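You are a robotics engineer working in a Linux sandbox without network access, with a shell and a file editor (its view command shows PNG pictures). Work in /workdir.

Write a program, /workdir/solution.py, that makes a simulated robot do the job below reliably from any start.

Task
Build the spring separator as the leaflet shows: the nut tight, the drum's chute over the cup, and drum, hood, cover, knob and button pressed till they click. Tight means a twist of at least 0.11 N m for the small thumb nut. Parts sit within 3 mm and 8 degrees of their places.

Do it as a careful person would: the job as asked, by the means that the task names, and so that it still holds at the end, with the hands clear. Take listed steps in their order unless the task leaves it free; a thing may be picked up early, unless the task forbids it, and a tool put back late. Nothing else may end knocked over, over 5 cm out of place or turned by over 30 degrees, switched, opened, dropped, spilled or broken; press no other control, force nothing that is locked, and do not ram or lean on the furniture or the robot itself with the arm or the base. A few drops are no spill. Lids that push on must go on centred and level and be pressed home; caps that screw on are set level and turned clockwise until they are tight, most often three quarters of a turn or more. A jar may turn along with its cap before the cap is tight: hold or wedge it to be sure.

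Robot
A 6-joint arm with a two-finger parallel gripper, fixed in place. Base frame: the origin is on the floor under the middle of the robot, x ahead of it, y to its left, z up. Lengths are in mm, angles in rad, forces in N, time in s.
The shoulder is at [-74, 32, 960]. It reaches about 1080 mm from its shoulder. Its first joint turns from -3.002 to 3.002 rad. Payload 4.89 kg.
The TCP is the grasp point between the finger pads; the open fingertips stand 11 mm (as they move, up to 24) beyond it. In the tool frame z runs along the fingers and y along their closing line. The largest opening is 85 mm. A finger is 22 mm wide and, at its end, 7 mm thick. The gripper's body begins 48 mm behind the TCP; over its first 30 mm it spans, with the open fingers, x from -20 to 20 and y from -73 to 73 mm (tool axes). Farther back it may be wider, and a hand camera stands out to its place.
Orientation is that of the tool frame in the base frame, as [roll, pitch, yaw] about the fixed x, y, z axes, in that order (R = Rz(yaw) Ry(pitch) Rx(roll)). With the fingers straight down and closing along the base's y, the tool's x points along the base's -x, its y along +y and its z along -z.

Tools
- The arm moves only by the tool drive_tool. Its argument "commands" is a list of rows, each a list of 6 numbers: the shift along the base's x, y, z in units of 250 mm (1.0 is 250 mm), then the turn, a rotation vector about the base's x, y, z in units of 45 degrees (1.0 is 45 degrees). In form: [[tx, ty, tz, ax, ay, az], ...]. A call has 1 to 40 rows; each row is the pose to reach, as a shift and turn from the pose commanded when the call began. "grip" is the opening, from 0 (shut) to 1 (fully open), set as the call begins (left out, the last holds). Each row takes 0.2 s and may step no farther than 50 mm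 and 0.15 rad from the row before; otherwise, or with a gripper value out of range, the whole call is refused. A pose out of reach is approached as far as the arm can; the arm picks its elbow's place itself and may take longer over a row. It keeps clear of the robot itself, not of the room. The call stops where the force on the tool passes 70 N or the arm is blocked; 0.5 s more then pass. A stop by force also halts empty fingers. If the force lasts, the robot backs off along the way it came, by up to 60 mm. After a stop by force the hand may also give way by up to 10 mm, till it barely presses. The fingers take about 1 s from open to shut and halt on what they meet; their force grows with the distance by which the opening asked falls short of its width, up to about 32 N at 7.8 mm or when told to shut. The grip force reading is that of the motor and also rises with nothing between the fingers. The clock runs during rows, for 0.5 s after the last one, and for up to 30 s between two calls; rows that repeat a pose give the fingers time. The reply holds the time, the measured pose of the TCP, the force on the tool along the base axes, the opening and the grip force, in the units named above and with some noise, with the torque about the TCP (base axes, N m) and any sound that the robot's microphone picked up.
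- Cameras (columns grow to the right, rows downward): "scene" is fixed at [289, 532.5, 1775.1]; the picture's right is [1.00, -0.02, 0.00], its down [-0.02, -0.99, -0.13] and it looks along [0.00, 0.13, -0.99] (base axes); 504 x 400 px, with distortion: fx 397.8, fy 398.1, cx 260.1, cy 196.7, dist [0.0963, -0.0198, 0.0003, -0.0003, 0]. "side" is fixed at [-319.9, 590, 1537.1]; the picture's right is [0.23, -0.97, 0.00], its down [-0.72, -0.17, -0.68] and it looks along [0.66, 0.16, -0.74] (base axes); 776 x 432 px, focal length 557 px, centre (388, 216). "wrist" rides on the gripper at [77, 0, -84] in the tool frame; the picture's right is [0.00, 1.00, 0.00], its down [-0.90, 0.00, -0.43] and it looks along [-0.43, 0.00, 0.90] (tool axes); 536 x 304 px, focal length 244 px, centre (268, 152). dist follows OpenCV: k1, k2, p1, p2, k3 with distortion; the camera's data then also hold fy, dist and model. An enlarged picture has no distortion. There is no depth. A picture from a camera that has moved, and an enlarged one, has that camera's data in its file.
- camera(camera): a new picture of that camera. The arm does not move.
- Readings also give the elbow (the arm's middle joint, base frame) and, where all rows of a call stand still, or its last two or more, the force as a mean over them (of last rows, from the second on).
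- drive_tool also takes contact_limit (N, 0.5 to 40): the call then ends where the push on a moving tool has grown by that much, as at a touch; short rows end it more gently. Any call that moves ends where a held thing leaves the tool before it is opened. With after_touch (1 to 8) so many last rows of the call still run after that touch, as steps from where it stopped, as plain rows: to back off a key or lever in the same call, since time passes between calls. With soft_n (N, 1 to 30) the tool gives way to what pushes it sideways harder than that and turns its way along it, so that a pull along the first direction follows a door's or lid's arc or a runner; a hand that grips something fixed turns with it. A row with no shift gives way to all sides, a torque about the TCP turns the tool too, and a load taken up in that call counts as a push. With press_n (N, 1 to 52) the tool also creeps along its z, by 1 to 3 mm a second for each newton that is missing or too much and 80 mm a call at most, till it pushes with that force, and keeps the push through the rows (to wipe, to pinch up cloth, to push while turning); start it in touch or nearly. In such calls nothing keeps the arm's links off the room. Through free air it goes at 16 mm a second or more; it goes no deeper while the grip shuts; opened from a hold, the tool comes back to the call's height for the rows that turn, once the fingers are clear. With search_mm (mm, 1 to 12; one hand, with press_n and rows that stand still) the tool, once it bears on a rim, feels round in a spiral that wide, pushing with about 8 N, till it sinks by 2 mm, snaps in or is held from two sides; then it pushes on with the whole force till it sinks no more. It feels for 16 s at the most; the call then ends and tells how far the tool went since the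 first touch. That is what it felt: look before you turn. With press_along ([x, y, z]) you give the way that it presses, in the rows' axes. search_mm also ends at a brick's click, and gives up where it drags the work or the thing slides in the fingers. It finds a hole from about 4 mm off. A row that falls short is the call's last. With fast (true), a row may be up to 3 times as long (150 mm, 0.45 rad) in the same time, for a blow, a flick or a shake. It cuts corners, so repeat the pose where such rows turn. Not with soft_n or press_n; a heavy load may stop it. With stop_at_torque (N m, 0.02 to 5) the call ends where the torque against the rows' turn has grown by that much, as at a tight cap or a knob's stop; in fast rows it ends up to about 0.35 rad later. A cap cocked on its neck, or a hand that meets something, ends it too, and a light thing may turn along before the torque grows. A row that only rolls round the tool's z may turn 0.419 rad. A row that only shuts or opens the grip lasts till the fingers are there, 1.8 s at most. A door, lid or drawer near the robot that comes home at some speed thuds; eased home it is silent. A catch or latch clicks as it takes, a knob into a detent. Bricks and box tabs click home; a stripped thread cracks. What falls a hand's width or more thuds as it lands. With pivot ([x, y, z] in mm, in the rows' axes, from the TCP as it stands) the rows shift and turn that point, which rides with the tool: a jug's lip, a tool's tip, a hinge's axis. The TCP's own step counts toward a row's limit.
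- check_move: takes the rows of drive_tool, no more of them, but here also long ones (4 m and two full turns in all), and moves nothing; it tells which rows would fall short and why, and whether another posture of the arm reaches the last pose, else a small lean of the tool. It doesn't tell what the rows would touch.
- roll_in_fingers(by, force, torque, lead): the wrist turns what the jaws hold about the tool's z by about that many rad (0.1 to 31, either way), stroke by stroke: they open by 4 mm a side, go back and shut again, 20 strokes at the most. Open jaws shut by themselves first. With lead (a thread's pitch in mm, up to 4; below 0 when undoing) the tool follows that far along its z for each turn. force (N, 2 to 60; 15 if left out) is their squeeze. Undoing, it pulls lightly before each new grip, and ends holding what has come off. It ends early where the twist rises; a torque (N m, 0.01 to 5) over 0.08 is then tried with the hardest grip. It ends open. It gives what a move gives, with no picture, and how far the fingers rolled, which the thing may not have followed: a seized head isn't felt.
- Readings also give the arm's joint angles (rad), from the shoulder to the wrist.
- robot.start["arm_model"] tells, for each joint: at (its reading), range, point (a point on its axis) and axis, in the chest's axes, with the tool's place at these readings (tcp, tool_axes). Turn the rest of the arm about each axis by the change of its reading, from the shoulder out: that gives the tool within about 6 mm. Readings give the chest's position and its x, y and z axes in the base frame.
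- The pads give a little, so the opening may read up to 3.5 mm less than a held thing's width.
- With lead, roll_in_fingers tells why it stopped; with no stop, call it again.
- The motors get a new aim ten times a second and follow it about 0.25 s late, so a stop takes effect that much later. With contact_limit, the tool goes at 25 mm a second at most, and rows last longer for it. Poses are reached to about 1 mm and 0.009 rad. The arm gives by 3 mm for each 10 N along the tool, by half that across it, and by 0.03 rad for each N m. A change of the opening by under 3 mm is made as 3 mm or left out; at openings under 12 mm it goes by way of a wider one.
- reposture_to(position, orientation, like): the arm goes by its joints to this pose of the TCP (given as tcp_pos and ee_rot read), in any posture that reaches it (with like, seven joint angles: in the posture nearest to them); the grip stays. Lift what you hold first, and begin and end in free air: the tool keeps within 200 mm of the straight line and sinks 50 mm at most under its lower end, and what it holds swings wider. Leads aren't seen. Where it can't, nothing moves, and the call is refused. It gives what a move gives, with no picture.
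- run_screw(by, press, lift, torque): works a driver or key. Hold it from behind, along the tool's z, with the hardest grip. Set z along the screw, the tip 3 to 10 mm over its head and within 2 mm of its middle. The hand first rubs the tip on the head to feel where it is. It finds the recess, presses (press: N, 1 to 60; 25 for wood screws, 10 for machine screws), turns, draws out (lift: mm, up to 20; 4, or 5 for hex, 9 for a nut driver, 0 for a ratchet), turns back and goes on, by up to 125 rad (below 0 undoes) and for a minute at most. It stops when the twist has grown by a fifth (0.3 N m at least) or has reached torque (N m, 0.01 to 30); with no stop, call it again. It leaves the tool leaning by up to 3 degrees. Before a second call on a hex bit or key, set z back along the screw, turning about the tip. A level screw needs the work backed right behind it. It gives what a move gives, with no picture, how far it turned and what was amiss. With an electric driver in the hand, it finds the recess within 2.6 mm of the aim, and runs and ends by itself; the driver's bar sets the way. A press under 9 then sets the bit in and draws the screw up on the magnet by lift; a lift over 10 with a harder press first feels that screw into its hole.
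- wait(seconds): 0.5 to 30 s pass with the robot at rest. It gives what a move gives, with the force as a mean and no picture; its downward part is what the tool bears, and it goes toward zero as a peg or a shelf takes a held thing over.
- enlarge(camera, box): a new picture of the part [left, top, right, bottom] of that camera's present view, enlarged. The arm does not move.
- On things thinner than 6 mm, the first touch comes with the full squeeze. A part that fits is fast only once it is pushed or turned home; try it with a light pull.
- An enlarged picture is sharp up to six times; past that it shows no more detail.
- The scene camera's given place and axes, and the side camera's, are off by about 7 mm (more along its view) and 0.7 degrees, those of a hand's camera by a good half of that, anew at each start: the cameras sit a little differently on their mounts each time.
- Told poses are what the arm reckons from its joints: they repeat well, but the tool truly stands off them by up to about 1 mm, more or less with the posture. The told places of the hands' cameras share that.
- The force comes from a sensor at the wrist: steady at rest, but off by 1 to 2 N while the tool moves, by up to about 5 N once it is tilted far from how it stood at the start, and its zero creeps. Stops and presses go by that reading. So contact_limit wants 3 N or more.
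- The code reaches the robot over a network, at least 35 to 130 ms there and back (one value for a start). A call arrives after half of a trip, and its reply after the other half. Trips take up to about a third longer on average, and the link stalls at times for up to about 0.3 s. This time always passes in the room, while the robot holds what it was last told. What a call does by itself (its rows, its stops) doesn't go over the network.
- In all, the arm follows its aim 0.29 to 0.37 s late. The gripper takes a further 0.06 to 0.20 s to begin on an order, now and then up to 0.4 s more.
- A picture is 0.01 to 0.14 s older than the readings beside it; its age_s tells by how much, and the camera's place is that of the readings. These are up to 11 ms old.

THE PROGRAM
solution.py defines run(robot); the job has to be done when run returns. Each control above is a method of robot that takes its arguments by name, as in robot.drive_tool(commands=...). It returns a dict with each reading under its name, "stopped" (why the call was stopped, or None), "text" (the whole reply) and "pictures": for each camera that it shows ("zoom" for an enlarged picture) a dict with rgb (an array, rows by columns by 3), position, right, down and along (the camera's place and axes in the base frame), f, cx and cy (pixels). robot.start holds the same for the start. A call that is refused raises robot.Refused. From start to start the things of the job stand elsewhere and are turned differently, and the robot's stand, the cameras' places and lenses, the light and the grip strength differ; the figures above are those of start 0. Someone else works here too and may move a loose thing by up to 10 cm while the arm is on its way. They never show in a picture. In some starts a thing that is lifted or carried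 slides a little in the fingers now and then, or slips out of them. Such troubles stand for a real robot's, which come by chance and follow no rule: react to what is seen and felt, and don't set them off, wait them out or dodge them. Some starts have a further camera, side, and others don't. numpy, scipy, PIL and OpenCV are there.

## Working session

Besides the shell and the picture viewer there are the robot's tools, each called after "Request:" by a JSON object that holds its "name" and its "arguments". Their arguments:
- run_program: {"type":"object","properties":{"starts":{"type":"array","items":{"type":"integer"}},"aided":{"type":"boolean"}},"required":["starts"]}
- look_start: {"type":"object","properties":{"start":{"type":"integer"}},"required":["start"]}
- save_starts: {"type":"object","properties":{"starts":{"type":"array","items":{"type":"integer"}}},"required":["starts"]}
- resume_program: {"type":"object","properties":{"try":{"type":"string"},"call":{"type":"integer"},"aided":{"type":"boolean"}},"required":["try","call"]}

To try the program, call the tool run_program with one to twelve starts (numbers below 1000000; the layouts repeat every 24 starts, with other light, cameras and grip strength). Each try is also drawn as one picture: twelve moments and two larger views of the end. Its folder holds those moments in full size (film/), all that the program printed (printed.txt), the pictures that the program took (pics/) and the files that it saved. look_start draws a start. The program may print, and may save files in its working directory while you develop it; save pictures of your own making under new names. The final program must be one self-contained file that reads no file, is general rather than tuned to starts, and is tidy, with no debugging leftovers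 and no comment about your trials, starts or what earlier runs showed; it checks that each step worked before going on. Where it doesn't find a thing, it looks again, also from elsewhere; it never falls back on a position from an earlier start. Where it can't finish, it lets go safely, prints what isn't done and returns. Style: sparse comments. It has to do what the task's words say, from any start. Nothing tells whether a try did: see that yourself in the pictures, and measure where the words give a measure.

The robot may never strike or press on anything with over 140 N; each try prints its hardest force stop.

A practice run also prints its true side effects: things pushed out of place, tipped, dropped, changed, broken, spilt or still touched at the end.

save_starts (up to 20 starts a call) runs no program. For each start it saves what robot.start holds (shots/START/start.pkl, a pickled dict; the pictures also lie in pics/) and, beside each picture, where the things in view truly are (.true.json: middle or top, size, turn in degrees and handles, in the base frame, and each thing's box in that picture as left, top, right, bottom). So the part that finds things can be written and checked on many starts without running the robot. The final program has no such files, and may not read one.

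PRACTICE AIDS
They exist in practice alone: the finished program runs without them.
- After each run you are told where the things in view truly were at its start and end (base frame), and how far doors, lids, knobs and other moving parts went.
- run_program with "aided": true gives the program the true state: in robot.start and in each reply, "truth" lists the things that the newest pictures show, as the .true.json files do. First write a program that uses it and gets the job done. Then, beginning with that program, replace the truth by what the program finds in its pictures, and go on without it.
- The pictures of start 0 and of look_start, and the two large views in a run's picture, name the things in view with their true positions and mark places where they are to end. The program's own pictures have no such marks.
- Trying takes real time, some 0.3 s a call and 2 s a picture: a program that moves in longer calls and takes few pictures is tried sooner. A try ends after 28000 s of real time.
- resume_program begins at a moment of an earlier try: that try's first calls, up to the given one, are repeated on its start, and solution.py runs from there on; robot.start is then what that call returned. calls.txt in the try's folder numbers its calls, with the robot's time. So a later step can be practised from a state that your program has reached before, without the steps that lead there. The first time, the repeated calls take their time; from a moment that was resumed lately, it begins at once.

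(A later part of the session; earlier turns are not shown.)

```bash
cd /workdir && cat src/g_plan.py
```

```text
# ---------------------------------------------------------------- planning

ALL_WAYS = np.arange(36) * PI / 18


class Planner:
    """Chooses grasps, places and ways that are within reach and clear of other things."""

    def __init__(self, kin, room):
        self.kin, self.room = kin, room
        self.moved = set()
        self.failed = []

    def outward(self, point):
        return heading(point - self.kin.origin)

    def within_reach(self, T):
        inward = -level(self.outward(T[:3, 3]))
        for _ in range(60):
            if self.kin.joints(T)[1] > 8:
                break
            T = shifted(T, inward * 6)
        return T

    def gaps(self, tools, hand, skip):
        return self.room.gaps(np.array([np.vstack([placed_balls(T, hand), self.kin.balls(T)]) for T in tools]), skip)

    def costs(self, tools, width, skip=None):
        """What speaks against each tool pose; infinite where it is out of reach or blocked."""
        tools = np.array(tools)
        q, spare = self.kin.joints(tools)
        for way in (Z, -tools[:, :3, 2]):
            back = tools.copy()
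            back[:, :3, 3] += 60 * way
            spare = np.minimum(spare, self.kin.joints(back)[1])
        cost = np.full(len(tools), np.inf)
        good = np.flatnonzero(spare > 4)
        if len(good):
            least, beside, foreign = self.gaps(tools[good], hand_balls(width), skip)
            cost[good] = (np.where(least < .8, np.inf, 0) + 6 * np.exp(-beside / 5) + np.exp(-beside / 20)
                          + 3 * np.exp(-np.maximum(foreign, -4) / 5) + np.maximum(-foreign - 4, 0) / 2
                          + 4 * np.exp(-spare[good] / 12)
                          + .08 * q[good, 5] ** 2 + 2 * np.exp((abs(q[good, 5]) - 3) / .08))
        for T in self.failed:
            alike = np.einsum('nij,ij->n', tools[:, :3, :3], T[:3, :3]) > 2.9
            cost += 4 * (alike & (np.linalg.norm(tools[:, :3, 3] - T[:3, 3], axis=1) < 15))
        return cost

    def best_pick(self, step, T, grasp):
        starts = spun(T, ALL_WAYS) if is_on_end(T) and not step.turns else [T]
        cost = self.costs([S @ grasp.T for S in starts], grasp.opening, step.name)
        return cost.min(), starts[cost.argmin()]

    def cheapest(self, step, T, grasps, goals):
        """The cheapest (cost, grasp, part's pose now, its goal) among the choices."""
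        best = (np.inf, None, None, None)
        for grasp in grasps:
            if goals and grasp.cost < best[0]:
                pick, start = self.best_pick(step, T, grasp)
                if pick + grasp.cost < best[0]:
                    put = self.costs([G @ grasp.T for G, _ in goals], grasp.release, step.name)
                    put = put + [extra for _, extra in goals]
                    if pick + put.min() + grasp.cost < best[0]:
                        best = (pick + put.min() + grasp.cost, grasp, start, goals[put.argmin()][0])
        return best

    def free_spots(self, step, count=7):
        """Clear places on the table, well within reach, each with its cost."""
        room = self.room
        xy = Chart(room.base[:3, 3], 400, 20).xy.reshape(-1, 2)
        under, beside, foreign = room.gaps(np.c_[xy, np.tile([room.table + 5, 0], (len(xy), 1))][:, None], step.name)
        clear = np.minimum(beside, foreign) * (under > 0) - step.shape.span / 2
        far = np.linalg.norm(xy - self.kin.origin[:2], axis=1)
        cost = 4 * np.exp(-clear / 15) + (np.maximum(abs(far - 680) - 90, 0) / 60) ** 2
        cost = np.where(clear > 8, cost + np.linalg.norm(xy - room.base[:2, 3], axis=1) / 300, np.inf)
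        spots = []
        while len(spots) < count and np.isfinite(cost.min()):
            i = cost.argmin()
            spots.append((xy[i], cost[i]))
            cost[np.linalg.norm(xy - xy[i], axis=1) < 55] = np.inf
        return spots

    def places(self, step, R):
        """Poses with their costs for the part on the free spots, in the stance R."""
        return [(resting(step.shape, turn(Z * a) @ R, xy, self.room.table), cost)
                for xy, cost in self.free_spots(step) for a in ALL_WAYS[::2]]

    def next_move(self, step, T):
        """Whether the part goes home next, or else to a better place or stance; and that move."""
        if is_upright(T):
            grasps = upright_grasps(step)
            ways = np.arange(step.turns) * 2 * PI / step.turns if step.turns else ALL_WAYS
            homes = [(home, 0.) for home in spun(self.room.base @ step.home, ways)]
            direct = self.cheapest(step, T, grasps[:1] if step.kind == 'nut' else grasps, homes)
            here = min(self.best_pick(step, T, grasp)[0] for grasp in grasps if grasp.lean == 0)
            if direct[1] and (abs(direct[1].lean) < .3 or here < 4 or step.name in self.moved):
                return True, direct
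            aside = self.cheapest(step, T, grasps, self.places(step, np.eye(3)))
            return (False, aside) if aside[1] else (True, direct)
        return False, self.tipping(step, T) if is_on_end(T) else self.raising(step, T)

    def raising(self, step, T):
        """The move that stands a lying part up, or that first turns it so that it can be."""
        leans = side_grasps(step, T, np.radians([45, 52, 38, 58, 32]))
        for grasp in leans:
            grasp.cost += 8 * (grasp.lean - PI / 4) ** 2
        raised = self.cheapest(step, T, leans, self.places(step, np.eye(3)))
        if raised[0] < 9 or (raised[1] and step.name in self.moved):
            return raised
        lying = self.places(step, T[:3, :3])
        then = np.min([self.costs([G @ grasp.T for G, _ in lying] or [T], grasp.opening, step.name)
                       for grasp in leans[:6]], 0)
        grasps = side_grasps(step, T, np.radians([0, 12, -12, 24, -24, 36, -36, 48]))
        for grasp in grasps:
            grasp.cost += 3 * grasp.lean ** 2
        aside = self.cheapest(step, T, grasps, [(G, a + b) for (G, a), b in zip(lying, then) if np.isfinite(b)])
        return aside if aside[1] else raised

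    def tipping(self, step, T):
        """The move that lays a part on its side that stands on its head."""
        sides = [R for R, _ in stances(step.kind, True) if not is_on_end(R)] or [ON_SIDE]
        sides += [R @ turn(Z * PI) for R in sides if step.turns == 2]
        return min((self.cheapest(step, T, side_grasps(step, pose(R=R), np.radians([-45, -55, -35]), low=True),
                                  self.places(step, R)) for R in sides), key=lambda move: move[0])

    def press_pose(self, step, goal, R):
        """The pose, with axes near R, in which the fingertips bear on the part's top."""
        tools = []
        for S in [R, *(tool_axes(yaw, tilt) for yaw in ALL_WAYS[::3] for tilt in (0, .2, .4))]:
            tip = [-np.clip(S[2, 0] * 60, -6.15, 6.15), 0, reach_out(step.pusher) - 4.75]
            tools.append(pose(goal[:3, 3] + Z * (step.shape.height + 4.75) - S @ tip, S))
        turned = np.array([np.linalg.norm(spin_between(tools[0], T)) for T in tools])
        return tools[np.argmin(self.costs(tools, step.pusher, step.name) + 5 * (turned > .01) + turned)]

    def base_shift(self, step):
        """The shift of the base, over free table, that lets the hand stand upright over the step's home."""
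        room = self.room
        point = (room.base @ step.home @ upright_grasps(step)[0].T)[:3, 3] + Z * 60
        out = self.outward(point)
        tool = pose(point, tool_axes(out + PI))
        if self.kin.joints(tool)[1] > 5:
            return None
        short = apart(self.within_reach(tool)[:3, 3], point) + 6
        others = [apply(T, shape_of(name).points) for name, T in room.loose.items()]
        others = np.vstack([*others, room.chart.points(room.table)[room.clutter == 0]])

        def room_left(shift):
            local = [apply(inverse(shifted(room.base, shift * t)), others) for t in (.25, .5, .75, 1)]
            return min((abs(np.array(local)[..., :2]) - [110, 60]).max(-1).min(), 15)
        shift = max((-level(out + a) * short / np.cos(a) for a in (0, .2, -.2, .4, -.4, .6, -.6, .8, -.8)), key=room_left)
        if room_left(shift) < 2:
            raise Trouble('there is no room to slide the base within reach')
        return shift
```

```bash
cd /workdir && cat src/a_geom.py src/c_arm.py
```

```text
"""Builds the spring separator: finds each part, fits its outline, places it and checks it."""
from functools import cached_property

import cv2
import numpy as np
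from scipy.optimize import linear_sum_assignment
from scipy.spatial.transform import Rotation

X, Y, Z = np.eye(3)
PI = np.pi


class Trouble(Exception):
    """A step did not work; it may be tried again."""


# ---------------------------------------------------------------- poses

def unit(v):
    return v / np.maximum(np.linalg.norm(v, axis=-1, keepdims=True), 1e-9)


def wrap(a, period=2 * PI):
    return (a + period / 2) % period - period / 2


def turn(v):
    return Rotation.from_rotvec(v).as_matrix()


def turn_between(a, b):
    axis = np.cross(a, b)
    return turn(unit(axis) * np.arctan2(np.linalg.norm(axis), a @ b))


def pose(p=(0, 0, 0), R=np.eye(3)):
    T = np.eye(4)
    T[:3, :3], T[:3, 3] = R, p
    return T


def inverse(T):
    return pose(-T[:3, :3].T @ T[:3, 3], T[:3, :3].T)


def apply(T, points):
    return np.asarray(points, float) @ T[:3, :3].T + T[:3, 3]


def shifted(T, by):
    return pose(T[:3, 3] + by, T[:3, :3])


def spin_between(A, B):
    return Rotation.from_matrix(B[:3, :3] @ A[:3, :3].T).as_rotvec()


def between(A, B, share):
    return pose(A[:3, 3] + (B[:3, 3] - A[:3, 3]) * share, turn(spin_between(A, B) * share) @ A[:3, :3])


def apart(a, b):
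    """The distance between two points as seen from above."""
    return np.linalg.norm(a[:2] - b[:2])


def spun(T, angles):
    """The pose turned about the vertical through its origin."""
    return [pose(T[:3, 3], turn(Z * a) @ T[:3, :3]) for a in angles]


def is_upright(T):
    return T[2, 2] > .9


def is_on_end(T):
    return abs(T[2, 2]) > .9


def heading(v):
    return np.arctan2(v[1], v[0])


def level(a):
    return np.array([np.cos(a), np.sin(a), 0.])


def angle(a, b):
    return np.arccos(np.clip(a @ b, -1, 1))


def tool_axes(yaw, tilt=0.):
    """The camera's side faces yaw; with tilt > 0 the fingers point that way too."""
    return turn(Z * yaw) @ np.diag([1., -1, -1]) @ turn(Y * tilt)


def reach_out(width):
    """How far the fingertips stand beyond the TCP."""
    return np.interp(width, [0, 22, 34, 44, 52, 60, 68, 76, 85],
                     [24.3, 24.6, 24.2, 23.2, 22, 20.4, 18.2, 15.4, 11.6])


# ---------------------------------------------------------------- shapes (mm, origin under the middle)

def circle(r, z, x=0., y=0., n=48):
    a = np.arange(n) * 2 * PI / n
    return np.c_[x + r * np.cos(a), y + r * np.sin(a), np.full(n, float(z))]


def lathe(profile, x=0., y=0.):
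    return np.vstack([circle(r, z, x, y) for r, z in profile])


def block(xs, ys, zs, bevel=0.):
    corners = np.array([[x, y, z] for x in xs for y in ys for z in zs], float)
    if not bevel:
        return corners
    inward = -np.sign(corners - corners.mean(0)) * bevel
    return np.vstack([corners + inward * k for k in [*(1 - np.eye(3)), np.full(3, .42)]])


def square(hx, hy, z, x=0., y=0.):
    return np.array([[x - hx, y - hy, z], [x + hx, y - hy, z], [x + hx, y + hy, z], [x - hx, y + hy, z]], float)


def wall(a, b, top):
    return np.array([[*a, .3], [*b, .3], [*b, top], [*a, top]])


class Shape:
    """Convex solids, whose outlines are seen, and edge loops with the side they face (None: outward)."""

    def __init__(self, solids, loops=(), clear=(), piled=False):
        self.solids, self.loops, self.clear, self.piled = solids, loops, clear, piled
        self.bodies = [*solids, *clear]
        self.points = np.vstack(self.bodies)
        low, high = self.points.min(0), self.points.max(0)
        self.height = high[2]
        self.middle = Z * (low[2] + high[2]) / 2
        self.span = 2 * np.linalg.norm(self.points - self.middle, axis=1).max()

    def at(self, T):
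        return [apply(T, body) for body in self.bodies]


SPINDLE, CUP_RING, HOLDER = (-62., 5.), (6.1, 5.1), (78.4, 18.15)
RUN_PIN, SPEED_PIN = (28.2, -43.), (78.4, -42.05)
WELLS = [(78.4, 1.85), (78.4, 34.45)]
DECK = 41.6


def on_deck(profile, at):
    return lathe([(r, DECK + z) for r, z in profile], *at)


PIN = [(3, 0), (3, 8.4), (2, 9.4)]
BASE = Shape(
    [block((-110, 110), (-60, 60), (1.5, DECK), 2.4),
     on_deck([(26.1, 0), (26.1, 4.7)], CUP_RING),
     block((61.55, 95.25), (-14.85, 51.15), (DECK, DECK + 13.3)),
     on_deck(PIN, RUN_PIN), on_deck(PIN, SPEED_PIN),
     on_deck([(6, 0), (6, 9.1), (5, 10.1)], SPINDLE),
     block((-64.95, -59.05), (2.05, 7.95), (DECK + 10, DECK + 23.6)),
     on_deck([(3, 23.6), (3, 34.7), (2, 35.7)], SPINDLE)],
    [(circle(23.2, DECK + 4.7, *CUP_RING), Z), (circle(2, DECK + 35.7, *SPINDLE), Z),
     *[(circle(2, DECK + 9.4, *pin), Z) for pin in (RUN_PIN, SPEED_PIN)],
     *[(circle(14.25, DECK + 13.3, *well), Z) for well in WELLS]],
    piled=True)


def round_shape(profiles, tops=(), bottoms=()):
    return Shape([lathe(p) for p in profiles],
                 [(circle(r, z), Z) for r, z in tops] + [(circle(r, z), -Z) for r, z in bottoms])


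CHUTE = apply(pose((32.3, 0, 60), turn(Y * .36)), block((0, 21.7), (-10.2, 10.2), (-8, 0)))
CORNERS = square(20.8, 36.8, 0)[:, :2]

SHAPES = {
    'disc': round_shape([[(25.5, 0), (25.5, 8.4), (23.85, 10)]], [(6.5, 10)], [(7, 0)]),
    'rotor': Shape([lathe([(21.9, 1), (21.9, 5)]), lathe([(8.35, 0), (8.35, 14.25)]),
                    block((-21.45, 21.45), (-1.92, 1.92), (5, 11)),
                    block((-1.92, 1.92), (-21.45, 21.45), (5, 11))],
                   [(square(3.6, 3.6, 14.25), Z), (circle(8.35, 14.25), Z), (square(3.6, 3.6, 0), -Z)]),
    'nut': round_shape([[(10.85, 4), (11.35, 4.5), (11.35, 13), (10.85, 14)], [(7.2, 0), (7.2, 4)]],
                       [(3.25, 14)], [(3.25, 0), (7, 0)]),
    'battery': Shape([lathe([(13.03, 0), (13.03, 46.9), (12.03, 48.1)]), lathe([(3.3, 48.1), (3.3, 50)])],
                     [(circle(12.03, 48.1), Z), (circle(13, 32.4), None), (circle(13, 46.6), None)]),
    'button': round_shape([[(8.53, 0), (8.53, 13.1), (7, 14.6)]], [(7, 14.6)], [(3.2, 0)]),
    'knob': round_shape([[(11, 0), (11, 16.15), (9.52, 17.6)]], [(9.52, 17.6)], [(3.2, 0)]),
    'cover': Shape([block((-21, 21), (-37, 37), (0, 54), .8)],
                   [(square(20.6, 36.6, 54), Z), (square(20.6, 36.6, 0), -Z), (square(17.8, 33.8, 0), -Z),
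                    *[(wall(a, b, 51), unit(np.r_[a + b, 0])) for a, b in zip(CORNERS, np.roll(CORNERS, 1, 0))]]),
    'cup': round_shape([[(22.33, .5), (22.33, 35.5), (21.4, 36)]], [(19.3, 36)]),
    'drum': Shape([CHUTE], [(circle(r, z), side) for r in (26.33, 29.52) for z, side in ((0, -Z), (72, Z))],
                  [lathe([(29.52, 0), (29.52, 72)])]),
    'ring': round_shape([[(29.55, 8), (29.55, 17.1), (28.55, 18.1)], [(24.6, 0), (25.6, 1), (25.6, 8)]],
                        [(20.45, 18.1)], [(20.45, 0)]),
    'hood': round_shape([[(29.5, 8), (29.5, 19.05), (28.5, 20.05)], [(18.8, 0), (19.8, 1), (19.8, 8)]],
                        [(11.63, 20.05)], [(11.65, 0), (19, 0)]),
    'hopper': round_shape([[(15.8, 12), (25.15, 27.3), (25.15, 36.6)], [(11.1, 0), (11.1, 12)]],
                          [(22, 36.6), (25.15, 36.6)], [(8, 0), (11, 0)]),
}
SHAPES['base'] = BASE


def strayed(A, B):
    """How far two poses of the base differ at its corners, as seen from above."""
    return max(apart(a, b) for a, b in zip(*(apply(T, square(110, 60, 0)) for T in (A, B))))


def kind_of(name):
    return name.split()[-1]


def shape_of(name):
    return SHAPES[kind_of(name)]


def pad(width, side):
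    a = np.linspace(0, PI / 2, 6)
    tip = reach_out(width)
    edge = [(k * (6.15 + 4.75 * np.cos(b)), tip - 4.75 * (1 - np.sin(b))) for k in (-1, 1) for b in a]
    edge += [(10.9, tip - 38), (-10.9, tip - 38)]
    return np.array([(x, side * (width / 2 + y), z) for x, z in edge for y in (0, 6.55)])


def finger_back(width, side):
    tip, half = reach_out(width), width / 2
    return np.vstack([block((-9, 9), (side * (half + 6), side * (half + 14)), (tip - 30, tip - 5)),
                      block((-18, 18), (side * half, side * (half + 32)), (tip - 60, tip - 42))])


# ---------------------------------------------------------------- the arm

class Kinematics:
    """Closed-form kinematics of the arm in its elbow-up posture."""

    def __init__(self, start):
        model = start['arm_model']
        used = [0, 1, 3, 4, 5, 6]
        point = np.array(model['point'])[used]
        axis = np.array(model['axis'])[used]
        self.range = np.array(model['range'])[used]
        self.origin = point[0] + np.array(start['chest position'])

        def across(a, b):
            return np.linalg.norm(np.cross(b - a, axis[1]))
        self.upper, self.fore = across(point[1], point[2]), across(point[2], point[3])
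        self.side = (point[4] - point[0]) @ axis[1]
        self.fore_side = (point[3] - point[0]) @ axis[1]
        self.link = abs((point[5] - point[4]) @ axis[4])
        self.hand = abs((np.array(model['tcp']) - point[4]) @ axis[5])

    def joints(self, T):
        """Joint angles for poses, and the reach that is left over (mm; below 0: out of reach)."""
        x, z = T[..., :3, 0], T[..., :3, 2]
        wrist = T[..., :3, 3] - self.hand * z - self.origin
        far = np.maximum(np.hypot(wrist[..., 0], wrist[..., 1]), self.side + 1)
        q1 = np.arctan2(wrist[..., 1], wrist[..., 0]) - np.arcsin(self.side / far)
        out = np.stack([np.cos(q1), np.sin(q1), 0 * q1], -1)
        left = np.cross(Z, out)
        u = unit(np.cross(z, left))
        end = wrist - self.link * u
        r, h = (end * out).sum(-1), end[..., 2]
        d = np.hypot(r, h)
        q3 = np.arccos(np.clip((d * d - self.upper ** 2 - self.fore ** 2) / (2 * self.upper * self.fore), -1, 1))
        q2 = np.arctan2(r, h) - np.arctan2(self.fore * np.sin(q3), self.upper + self.fore * np.cos(q3))
        q4 = q2 + q3 + np.arctan2(u[..., 2], (u * out).sum(-1))
        q5 = np.arccos(np.clip((z * left).sum(-1), -1, 1))
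        q6 = np.arctan2((x * np.cross(u, z)).sum(-1), -(x * u).sum(-1))
        q = np.stack([q1, q2, q3, q4, q5, q6], -1)
        within = np.all((q > self.range[:, 0] + .06) & (q < self.range[:, 1] - .06), -1) & (np.sin(q5) > .35)
        spare = self.upper + self.fore - d
        return q, np.where(within | (spare < 2), spare, -50.)

    def chain(self, q):
        """The tool's pose and the centres of elbow and wrist joints."""
        out = level(q[0])
        left = np.cross(Z, out)
        pitch = q[3] - q[1] - q[2]
        u = out * np.cos(pitch) + Z * np.sin(pitch)
        elbow = self.origin + self.fore_side * left + self.upper * (out * np.sin(q[1]) + Z * np.cos(q[1]))
        first = elbow + self.fore * (out * np.sin(q[1] + q[2]) + Z * np.cos(q[1] + q[2]))
        second = first + (self.side - self.fore_side) * left
        third = second + self.link * u
        z = left * np.cos(q[4]) + np.cross(left, u) * np.sin(q[4])
        x = -u * np.cos(q[5]) + np.cross(u, z) * np.sin(q[5])
        return pose(third + self.hand * z, np.stack([x, np.cross(z, x), z], 1)), (elbow, first, second, third)

    def balls(self, T):
        """Balls (x, y, z, radius) that cover forearm and wrist."""
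        _, (elbow, first, second, third) = self.chain(self.joints(T)[0])
        left, u = unit(second - first), unit(third - second)
        centres = [elbow + (first - elbow) * t for t in np.linspace(0, 1, 8)]
        centres += [first - 25 * left, (first + second) / 2, second, second - 25 * u, (second + third) / 2, third]
        return np.c_[centres, np.full(len(centres), 54.)]


def hand_balls(width):
    """Balls (x, y, z, radius) that cover fingers, gripper and camera, in the tool frame."""
    tip, half = reach_out(width), width / 2
    balls = []
    for s in (-1, 1):
        balls += [(x, s * (half + 3.3), tip - d, 3.5) for x in (-7.5, -2.5, 2.5, 7.5) for d in (3.5, 9, 15, 22, 29, 35)]
        balls += [(x, s * (half + 9.5), tip - d, 5) for x in (-4, 4) for d in (10, 17, 24, 32)]
        knuckle = np.array([0, s * (half + 21), tip - 50])
        top = np.array([0, s * np.interp(width, [0, 44, 85], [54, 61, 63]), np.interp(width, [0, 85], [-65, -88])])
        balls += [(*(knuckle + (top - knuckle) * t + X * x), 12) for t in (0, .33, .67, 1) for x in (-6, 6)]
        balls += [(x, s * (half + 7), tip - 48, 9) for x in (-11, 0, 11)]
        balls += [(0, s * 22, -76, 25)]
    balls += [(0, 0, -z, 42) for z in (112, 135, 160, 185, 210)]
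    balls += [(-40, 0, -z, 21) for z in (98, 112)] + [(84, 0, -100, 24), (55, 0, -113, 14)]
    return np.array(balls)


def placed_balls(T, balls):
    return np.c_[apply(T, balls[:, :3]), balls[:, 3]]


class Arm:
    """Moves the tool and keeps track of the commanded pose."""
    MOUNT = pose((77.2, 0, -84.45), turn(-Y * np.radians(25.5)) @ turn(Z * PI / 2))

    def __init__(self, robot):
        self.robot = robot
        self.kin = Kinematics(robot.start)
        self.reading = robot.start
        self.aim, self.calm = self.tool, 1
        self.sounds = ''
        self.mount = self.MOUNT
        told = View(robot.start['pictures']['wrist']).told
        self.offsets = [(told @ inverse(self.MOUNT))[:3, 3] - self.tool[:3, 3]]
        self.lens = {name: View(picture) for name, picture in robot.start['pictures'].items()}

    @property
    def tool(self):
        return pose(self.reading['tcp_pos'], Rotation.from_euler('xyz', self.reading['ee_rot']).as_matrix())

    @property
    def width(self):
        return self.reading['gripper_width']

    @property
    def force(self):
        return np.array(self.reading.get('mean force', self.reading['contact_force']))

    def note(self, reading):
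        self.reading = reading
        self.sounds += ' '.join(line for line in reading['text'].splitlines() if line.startswith('heard'))
        return reading['stopped']

    def follow(self, poses, **options):
        """Drives through the poses; returns why it stopped, or None."""
        while poses:
            start, rows = self.aim, []
            for T in poses[:40]:
                spin = spin_between(start, T)
                if rows and np.linalg.norm(spin) > 2.6:
                    break
                rows.append([float(v) for v in np.r_[(T[:3, 3] - start[:3, 3]) / 250, spin / (PI / 4)]])
            try:
                stopped = self.note(self.robot.drive_tool(commands=rows, **options))
            except self.robot.Refused as refusal:
                raise Trouble(refusal) from None
            aim, poses = poses[len(rows) - 1], poses[len(rows):]
            miss = np.linalg.norm(self.tool[:3, 3] - aim[:3, 3])
            # Rows count from the commanded pose, which can only be told from where the tool stands.
            self.calm = 0 if stopped or miss > 1.6 or 'press_n' in options else self.calm + 1
            self.aim = between(aim, self.tool, max(1 / max(self.calm, 1), .2))
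            if stopped or (miss > (9 if poses else 20) and 'press_n' not in options):
                return stopped or 'the arm fell short'
        return None

    def press(self, force, rows=4, **options):
        return self.follow([self.aim] * rows, press_n=force, press_along=[0., 0., -1.], **options)

    def roll(self, **options):
        stopped = self.note(self.robot.roll_in_fingers(**options))
        self.aim, self.calm = self.tool, 0
        return stopped

    def line(self, T, step=40., start=None):
        start = self.aim if start is None else start
        steps = np.linalg.norm(T[:3, 3] - start[:3, 3]) / step, np.linalg.norm(spin_between(start, T)) / .13, 1
        n = int(np.ceil(max(steps)))
        return [between(start, T, k / n) for k in range(1, n + 1)]

    def swing(self, start, T):
        """Poses along the straight way in joint space."""
        q0, q1 = self.kin.joints(start)[0], self.kin.joints(T)[0]
        fine = [self.kin.chain(q0 + (q1 - q0) * t)[0] for t in np.linspace(0, 1, 200)]
        poses, last = [], start
        for now, then in zip(fine[1:], fine[2:]):
            spin = np.arccos(np.clip((np.trace(then[:3, :3] @ last[:3, :3].T) - 1) / 2, -1, 1))
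            if np.linalg.norm(then[:3, 3] - last[:3, 3]) > 40 or spin > .135:
                poses.append(now)
                last = now
        return poses + [T]

    def go(self, T, step=40., settle=1, **options):
        return self.follow(self.line(T, step) + [T] * settle, **options)

    def grip(self, width):
        return self.follow([self.aim], grip=float(np.clip(width / 85, 0, 1)))

    def pause(self, seconds=.5):
        self.note(self.robot.wait(seconds=seconds))

    def bulk(self):
        """Solids that cover the arm and the hand as they stand."""
        balls = np.vstack([self.kin.balls(self.tool), placed_balls(self.tool, hand_balls(self.width))[::3]])
        return [ball[:3] + unit(block(*[(-1, 0, 1)] * 3)) * (ball[3] + 20) for ball in balls]

    def look(self, points=None, camera='wrist', margin=1.25):
        """A picture, enlarged to frame the points."""
        lens = self.lens[camera]
        if camera == 'wrist':
            lens.T = self.tool @ self.mount
        box = None
        if points is not None:
            points = np.asarray(points, float).reshape(-1, 3)
            uv = np.clip(lens.project(points), 0, lens.size)
            low, high = uv.min(0), uv.max(0)
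            share = max(((high - low) * margin / lens.size).max(), lens.scale(points.mean(0)) / 4.5)
            half = lens.size / 2 * np.clip(share, 1 / 6, 1)
            middle = np.clip((low + high) / 2, half, lens.size - half)
            box = [float(v) for v in np.clip(np.r_[middle - half, middle + half], 0, np.tile(lens.size, 2))]
        reply = self.robot.enlarge(camera=camera, box=box) if box else self.robot.camera(camera=camera)
        view = View(next(iter(reply['pictures'].values())))
        if camera != 'wrist':
            view.T = lens.T @ inverse(lens.told) @ view.told
            return view
        view.tool = view.told @ inverse(self.MOUNT)
        if len(self.offsets) < 5:
            self.offsets.append(view.tool[:3, 3] - self.tool[:3, 3])
        view.tool = shifted(view.tool, -np.mean(self.offsets, 0))
        view.T = view.tool @ self.mount
        view.width = self.width
        view.hand = [apply(view.tool, solid(self.width, side)) for solid in (pad, finger_back) for side in (-1, 1)]
        return view
```

```bash
cd /workdir && sed -n 1,330p src/h_job.py
```

```text
# ---------------------------------------------------------------- moving about and looking

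class Worker:
    """Moves the hand about the table and keeps the room's picture up to date."""

    def __init__(self, robot):
        self.arm, self.room = Arm(robot), Room()
        self.plan = Planner(self.arm.kin, self.room)
        self.held = None
        self.aligned = False
        self.last_seen, self.misses = {}, []

    def expect(self, stopped):
        """Raises where a move did not go as planned."""
        arm, held = self.arm, self.held
        if held and (arm.width < held.grasp.width - 6 or 'left the tool' in (stopped or '')):
            arm.pause(1)
            if arm.width < 3:
                self.held = None
                self.last_seen[held.step.name] = (arm.tool @ held.T)[:3, 3]
            raise Trouble('the %s slipped in the fingers' % held.step.name)
        if stopped:
            raise Trouble(stopped)

    def rise(self, by, way=Z):
        goal = self.plan.within_reach(shifted(self.arm.aim, way * by / way[2]))
        if self.arm.go(goal, step=20, settle=0) and not self.held:
            self.arm.go(goal, step=20, settle=0)

    def travel(self, goal, rise_first=False, **options):
        """Goes to a pose in free air, no higher than it must."""
        arm, held, plan = self.arm, self.held, self.plan
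        hand, best = hand_balls(max(arm.width, 30)), None
        if held:
            points = apply(held.T, held.step.shape.points[::4])
            hand = np.vstack([hand, np.c_[points, np.zeros(len(points))]])
        for lift in (0, 25, 50, 80, 120, 170):
            height = (goal[2, 3] if rise_first else min(arm.aim[2, 3], goal[2, 3])) + lift
            first, last = [plan.within_reach(shifted(T, Z * (height - T[2, 3]))) if height > T[2, 3] + 1 else T
                           for T in (arm.aim, goal)]
            across = arm.swing(first, last)
            dense = [first] + [T for a, b in zip([first, *across], across) for T in arm.line(b, 20, a)]
            least, _, foreign = plan.gaps(dense, hand, held and held.step.name)
            gap = min(least.min(), foreign.min())
            if best is None or gap > best[0] + 2:
                best = gap, first, across, last
            if gap > 16:
                break
        _, first, across, last = best
        poses = (arm.line(first) if first is not arm.aim else []) + across
        poses += arm.line(goal, start=last) if last is not goal else []
        self.expect(arm.follow(poses + [goal], **options))

    def stand_off(self, point, ahead, R=None):
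        """Goes where the hand's camera has the point in clear view."""
        R = tool_axes(self.plan.outward(point) + PI) if R is None else R
        self.travel(self.plan.within_reach(pose(point - R @ [15, 0, ahead], R)), **{} if self.held else {'grip': 1.})

    def look(self, points=None, margin=1.25):
        view = self.arm.look(points, margin=margin)
        if self.held:
            view.hand += self.held.step.shape.at(view.tool @ self.held.T)
        return view

    def tiles(self, camera, middle, steps, half):
        """Overlapping enlarged pictures of the table."""
        lens = self.arm.lens[camera]
        axes = self.arm.tool @ self.arm.mount if camera == 'wrist' else lens.T
        ways = unit(axes[:3, :2].T * [1, 1, 0]) * np.array(half)[:, None]
        return [self.arm.look([middle + np.add((i, j), corner) @ ways for corner in square(1, 1, 0)[:, :2]], camera, 1.)
                for i in steps for j in steps]

    def park(self):
        """Takes the arm out of the scene camera's view of the work."""
        arm, room = self.arm, self.room
        eye, out = arm.lens['scene'].eye, self.plan.outward(room.base[:3, 3])

        def worth(T):
            balls = np.vstack([arm.kin.balls(T), placed_balls(T, hand_balls(85))])
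            zoom = (eye[2] - room.table) / np.maximum(eye[2] - balls[:, 2], 50)
            seen = eye[:2] + (balls[:, :2] - eye[:2]) * zoom[:, None]
            clear = (np.linalg.norm(seen - room.base[:2, 3], axis=1) - balls[:, 3] * zoom).min()
            return min(clear, 430) - apart(T[:3, 3], arm.aim[:3, 3]) / 50
        ways = np.clip(out + np.array([-.87, -.65, .65, .87]), -1.85, 1.85)
        spots = [pose(np.r_[(arm.kin.origin + level(a) * 470)[:2], room.table + 300], tool_axes(a + PI)) for a in ways]
        try:
            self.travel(max(spots, key=worth))
        except Trouble as trouble:
            if 'fell short' not in str(trouble):
                raise

    # ------------------------------------------------------------ the base

    def scene_base(self):
        """The base's pose as the scene camera shows it, or None."""
        arm, room = self.arm, self.room
        T = spot_base(arm.look(camera='scene'), [room.table] if room.table else range(620, 900, 40))
        if T is not None:
            view = arm.look(apply(T, BASE.points), 'scene', 1.5)
            T = spot_base(view, T[2, 3] + np.array([-20, 0, 20]), lift=15)
        return T if T is not None and support(view, BASE, T, room.on_base(T)) > .55 else None

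    def calibrate(self):
        """Finds the base, the table's height and the hand camera's true mount, rolling the hand over the base."""
        arm, room = self.arm, self.room
        for swing in (0, .45, -.9, .45):
            if swing:
                about = pose(arm.kin.origin, turn(Z * swing)) @ pose(-arm.kin.origin)
                if room.base is None:
                    arm.follow(arm.swing(arm.aim, about @ arm.aim))
                else:
                    self.park()
            base = self.scene_base()
            if base is None:
                continue
            room.base, room.table, views = base, base[2, 3], []
            yaw = self.plan.outward(base[:3, 3]) + PI
            over = self.plan.within_reach(pose(base[:3, 3] + Z * 175, tool_axes(yaw)))[:3, 3]
            for roll in (0, 1.9, -1.9):
                self.travel(pose(over, tool_axes(yaw + roll)), grip=1.)
                views.append(arm.look(apply(base, BASE.points), margin=1.3))
            tips = arm.look(apply(arm.tool, block((-11, 11), (-52, 52), (-10, 12))), margin=1.15)
            mount, base, quality = fit_mount(views, tips, base)
            if quality > .75:
                arm.mount, room.base, room.table = mount, base, base[2, 3]
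                return
        raise Trouble('the base was not found')

    def check_base(self, near=None):
        """Fits the base from where the hand is; returns a view (close on near), or None if it is not there."""
        room = self.room
        view = self.look(apply(room.base, BASE.points), margin=1.1)

        def fit(T):
            T = refine([view], BASE, T, [3, 3, 1, 0, 0, .03], blockers=room.on_base(T), reaches=(6, 4, 3, 2))
            return support(view, BASE, T, room.on_base(T)), T
        quality, T = fit(room.base)
        if quality < .82:
            others = [fit(slide_search(view, BASE, S, [X, Y], 24, room.on_base(S))[0])
                      for S in spun(room.base, np.radians([0, -3, 3, -6, 6, -9, 9]))]
            quality, T = max([(quality + .03, T), *others], key=lambda found: found[0])
            if quality < (.63 if strayed(T, room.base) < 2.5 else .8):
                return None
        room.base = T
        if near is None:
            return view
        close = self.look(apply(T, near))
        room.base = refine([view, close], BASE, T, [1, 1, 1, 0, 0, .005], blockers=room.on_base(T), reaches=(4, 3, 2))
        return close

    def find_base(self):
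        """Looks for the base from higher up, then with the scene camera."""
        room, R = self.room, self.arm.aim[:3, :3]
        for attempt in range(3):
            if attempt:
                self.park()
                self.move_base(self.scene_base())
            self.stand_off(room.base[:3, 3] + Z * DECK - R[:, 0] * 30, 220, R)
            self.move_base(spot_base(self.look(), [room.table]))
            if self.check_base():
                return
        raise Trouble('the base was not found')

    def move_base(self, T):
        if T is not None:
            self.room.base = shifted(T, Z * (self.room.table - T[2, 3]))

    # ------------------------------------------------------------ the parts

    def believable(self, kind, fits):
        """The sightings but for those that close looks have twice shown to be wrong."""
        return [(fit, T) for fit, T in fits if sum(
            kind == other and apart(apply(T, SHAPES[kind].middle), point) < 15 for other, point in self.misses) < 2]

    def survey(self, fallen=False):
        """Finds the loose parts and the free room on the table with the scene camera."""
        arm, room = self.arm, self.room
        self.park()
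        seen = self.scene_base()
        if seen is not None and not self.aligned and strayed(seen, room.base) < 40:
            arm.lens['scene'].T = room.base @ inverse(seen) @ arm.lens['scene'].T
            self.aligned = True
        elif seen is not None and strayed(seen, room.base) > 8:
            self.move_base(seen)
        views, chart = self.tiles('scene', room.base[:3, 3], (-1.5, 0, 1.5), (180, 160)), Chart(room.base[:3, 3], 450, 2.5)
        room.loose, unseen = {}, arm.bulk()
        names = [step.name for step in STEPS if step.name not in room.built]
        found = {kind: self.believable(kind, sightings(views, kind, chart, room.table, room.bodies() + unseen, fallen))
                 for kind in {kind_of(name) for name in names}}
        room.loose = share_out({name: found[kind_of(name)] for name in names}, room.base[:3, 3])
        room.loose = {name: shifted(T, Z * (room.table - apply(T, shape_of(name).points)[:, 2].min()))
                      for name, T in room.loose.items()}
        room.chart = chart
        room.clutter, room.leaflet = map_table(views, chart, room.table, room.bodies(), unseen)

    def look_around(self, step, point):
        """Looks for the part around a point, on the table and on the base's deck."""
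        room, point = self.room, np.r_[point[:2], self.room.table]
        self.stand_off(point, 230)
        views, chart = self.tiles('wrist', point, (-.7, .7), (135, 90)), Chart(point, 230, 2.5)
        fits, bodies = [], room.bodies()
        for on_deck in (False, True):
            seen = sightings(views, step.kind, chart, room.table + DECK * on_deck, bodies[on_deck:], fallen=True)
            fits += [(fit - apart(T[:3, 3], point) / 600, T) for fit, T in self.believable(step.kind, seen)
                     if room.is_over_base(apply(T, step.shape.middle)) == on_deck]
        fit, T = max(fits, key=lambda found: found[0], default=(0, None))
        if fit > .35:
            room.loose[step.name] = T
        return fit > .35

    def look_at_home(self, step):
        """Looks for the part in or over its home."""
        room, shape = self.room, step.shape
        top = (room.base @ step.home)[:3, 3] + Z * (step.entry - step.seat + shape.height)
        self.stand_off(top, 70, tool_axes(self.plan.outward(top) + PI + (0, 1.2, -1.2)[len(self.misses) % 3]))
        rises = np.arange(0, step.entry - step.seat + 2, 3)
        view = self.check_base([apply(shifted(step.home, Z * z), shape.points) for z in rises])
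        if view is None:
            self.find_base()
            raise Trouble('the base has been moved')
        home = room.base @ step.home
        hidden = room.hiding(view, step.name, home)
        ways = np.radians({'rotor': np.arange(0, 90, 10), 'drum': np.arange(-30, 31, 10)}.get(step.kind, [0]))
        fits = [refine([view], shape, shifted(T, Z * z), [.4, .4, 2, 0, 0, .1 * bool(step.turns)], blockers=hidden)
                for T in spun(home, ways) for z in rises]
        fit, T = best_fit(view, step.kind, fits, hidden)
        if fit > .5 and step.is_home(inverse(room.base) @ T, step.rest + 2.5):
            room.built[step.name] = inverse(room.base) @ T
        elif fit > .5:
            room.loose[step.name] = T
        return fit > .5

    def search(self, step):
        """Looks for a part that is not where it was: nearby, with the scene camera, then all round the base."""
        room, near = self.room, self.last_seen.get(step.name)
        if near is not None:
            if apart(near, (room.base @ step.home)[:3, 3]) < 70 and self.look_at_home(step):
                return
            if self.look_around(step, near):
                return
        self.survey(fallen=True)
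        if step.name in room.loose or self.look_at_home(step):
            return
        out = self.plan.outward(room.base[:3, 3])
        for ahead, aside in ((-110, 0), (-110, 250), (50, 250), (50, 0), (50, -250), (-110, -250)):
            if self.look_around(step, room.base[:3, 3] + level(out) * ahead + level(out + PI / 2) * aside):
                return
        raise Trouble('the %s was not found' % step.name)

    def inspect(self, step, T, first, fallen=False):
        """A close look at a loose part; returns its pose."""
        room, shape, span = self.room, step.shape, 16 if first else 3
        points, middle = apply(T, shape.points), apply(T, shape.middle)
        view = self.look([points + way * span for way in (X, -X, Y, -Y)], margin=1.)
        hidden = room.hiding(view, step.name, T)
        fits = [settle(view, step.kind, T, hidden, 4)]
        if first:
            floor = points[:, 2].min() if room.is_over_base(middle) else room.table
            fits.append(identify(view, step.kind, middle, floor, hidden, fallen, span)[1])
        fit, T = best_fit(view, step.kind, fits, hidden)
        if fit < .15 or support(view, shape, T, hidden) < .55:
            self.lose(step, middle)
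        room.loose[step.name] = T
        return T

    def lose(self, step, point):
        self.room.loose.pop(step.name, None)
        self.room.built.pop(step.name, None)
        self.last_seen[step.name] = point
        self.misses.append((step.kind, point))
        raise Trouble('the %s is not where it should be' % step.name)


# ---------------------------------------------------------------- the job

class Builder(Worker):
    def __init__(self, robot):
        super().__init__(robot)
        self.troubles = self.presses = 0
        self.tight = False
        self.trying = []
        self.slid = np.zeros(3)

    def approach(self, step):
        """Takes a close look at the part from where its next move begins; returns that move."""
        T = self.room.loose[step.name]
        _, (_, grasp, start, _) = self.plan.next_move(step, T)
        self.trying = [start @ grasp.T] if grasp else []
        top = np.r_[apply(T, step.shape.middle)[:2], apply(T, step.shape.points)[:, 2].max()]
        self.stand_off(top, 75 + step.shape.span * .3, self.trying[0][:3, :3] if grasp else None)
        T = self.inspect(step, T, True, fallen=self.troubles > 0 or step.kind == 'cover' or not is_upright(T))
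        to_home, (_, grasp, start, goal) = self.plan.next_move(step, T)
        if grasp is None:
            raise Trouble('there is no way to take the %s' % step.name)
        return to_home, grasp, start, goal

    def close_on(self, goal, width):
        """Goes down around something of this width and grips it."""
        arm, above, opening = self.arm, self.arm.aim, self.arm.width
        self.trying = [goal]
        if arm.go(goal, step=8, contact_limit=7) and arm.tool[2, 3] > goal[2, 3] + 2:
            arm.go(above)
            raise Trouble('the fingers met something')
        arm.grip(0)
        if not -4.5 < arm.width - width < 2.5:
            arm.grip(opening)
            arm.go(above)
            raise Trouble('the fingers missed')

    def pick(self, step, grasp, T):
        arm, goal = self.arm, T @ grasp.T
        way = -goal[:3, 2] if grasp.axial else Z
        height = apply(T, step.shape.points)[:, 2].max() - apply(goal, Z * reach_out(grasp.width))[2]
        above = shifted(goal, way * (height + 14) / way[2])
        self.travel(self.plan.within_reach(shifted(above, Z * 15)), grip=grasp.opening / 85)
        self.expect(arm.go(above, settle=2))
        T = self.inspect(step, T, False)
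        self.close_on(T @ grasp.T, grasp.width)
        self.held = Hold(step, grasp, inverse(arm.tool) @ T, self.room.loose.pop(step.name))
        self.held.T[1, 3] = 0
        self.expect(arm.go(shifted(arm.aim, Z * 20), step=20, settle=0))

    def check_hold(self):
        """Measures how the part sits in the fingers; whether it could."""
        arm, held, shape = self.arm, self.held, self.held.step.shape
        view = arm.look(apply(arm.tool @ held.T, shape.points), margin=1.4)
        frame, expected = view.tool[:3, :3], view.tool @ held.T
        spin = .04 if held.step.turns and is_upright(expected) else .01
```

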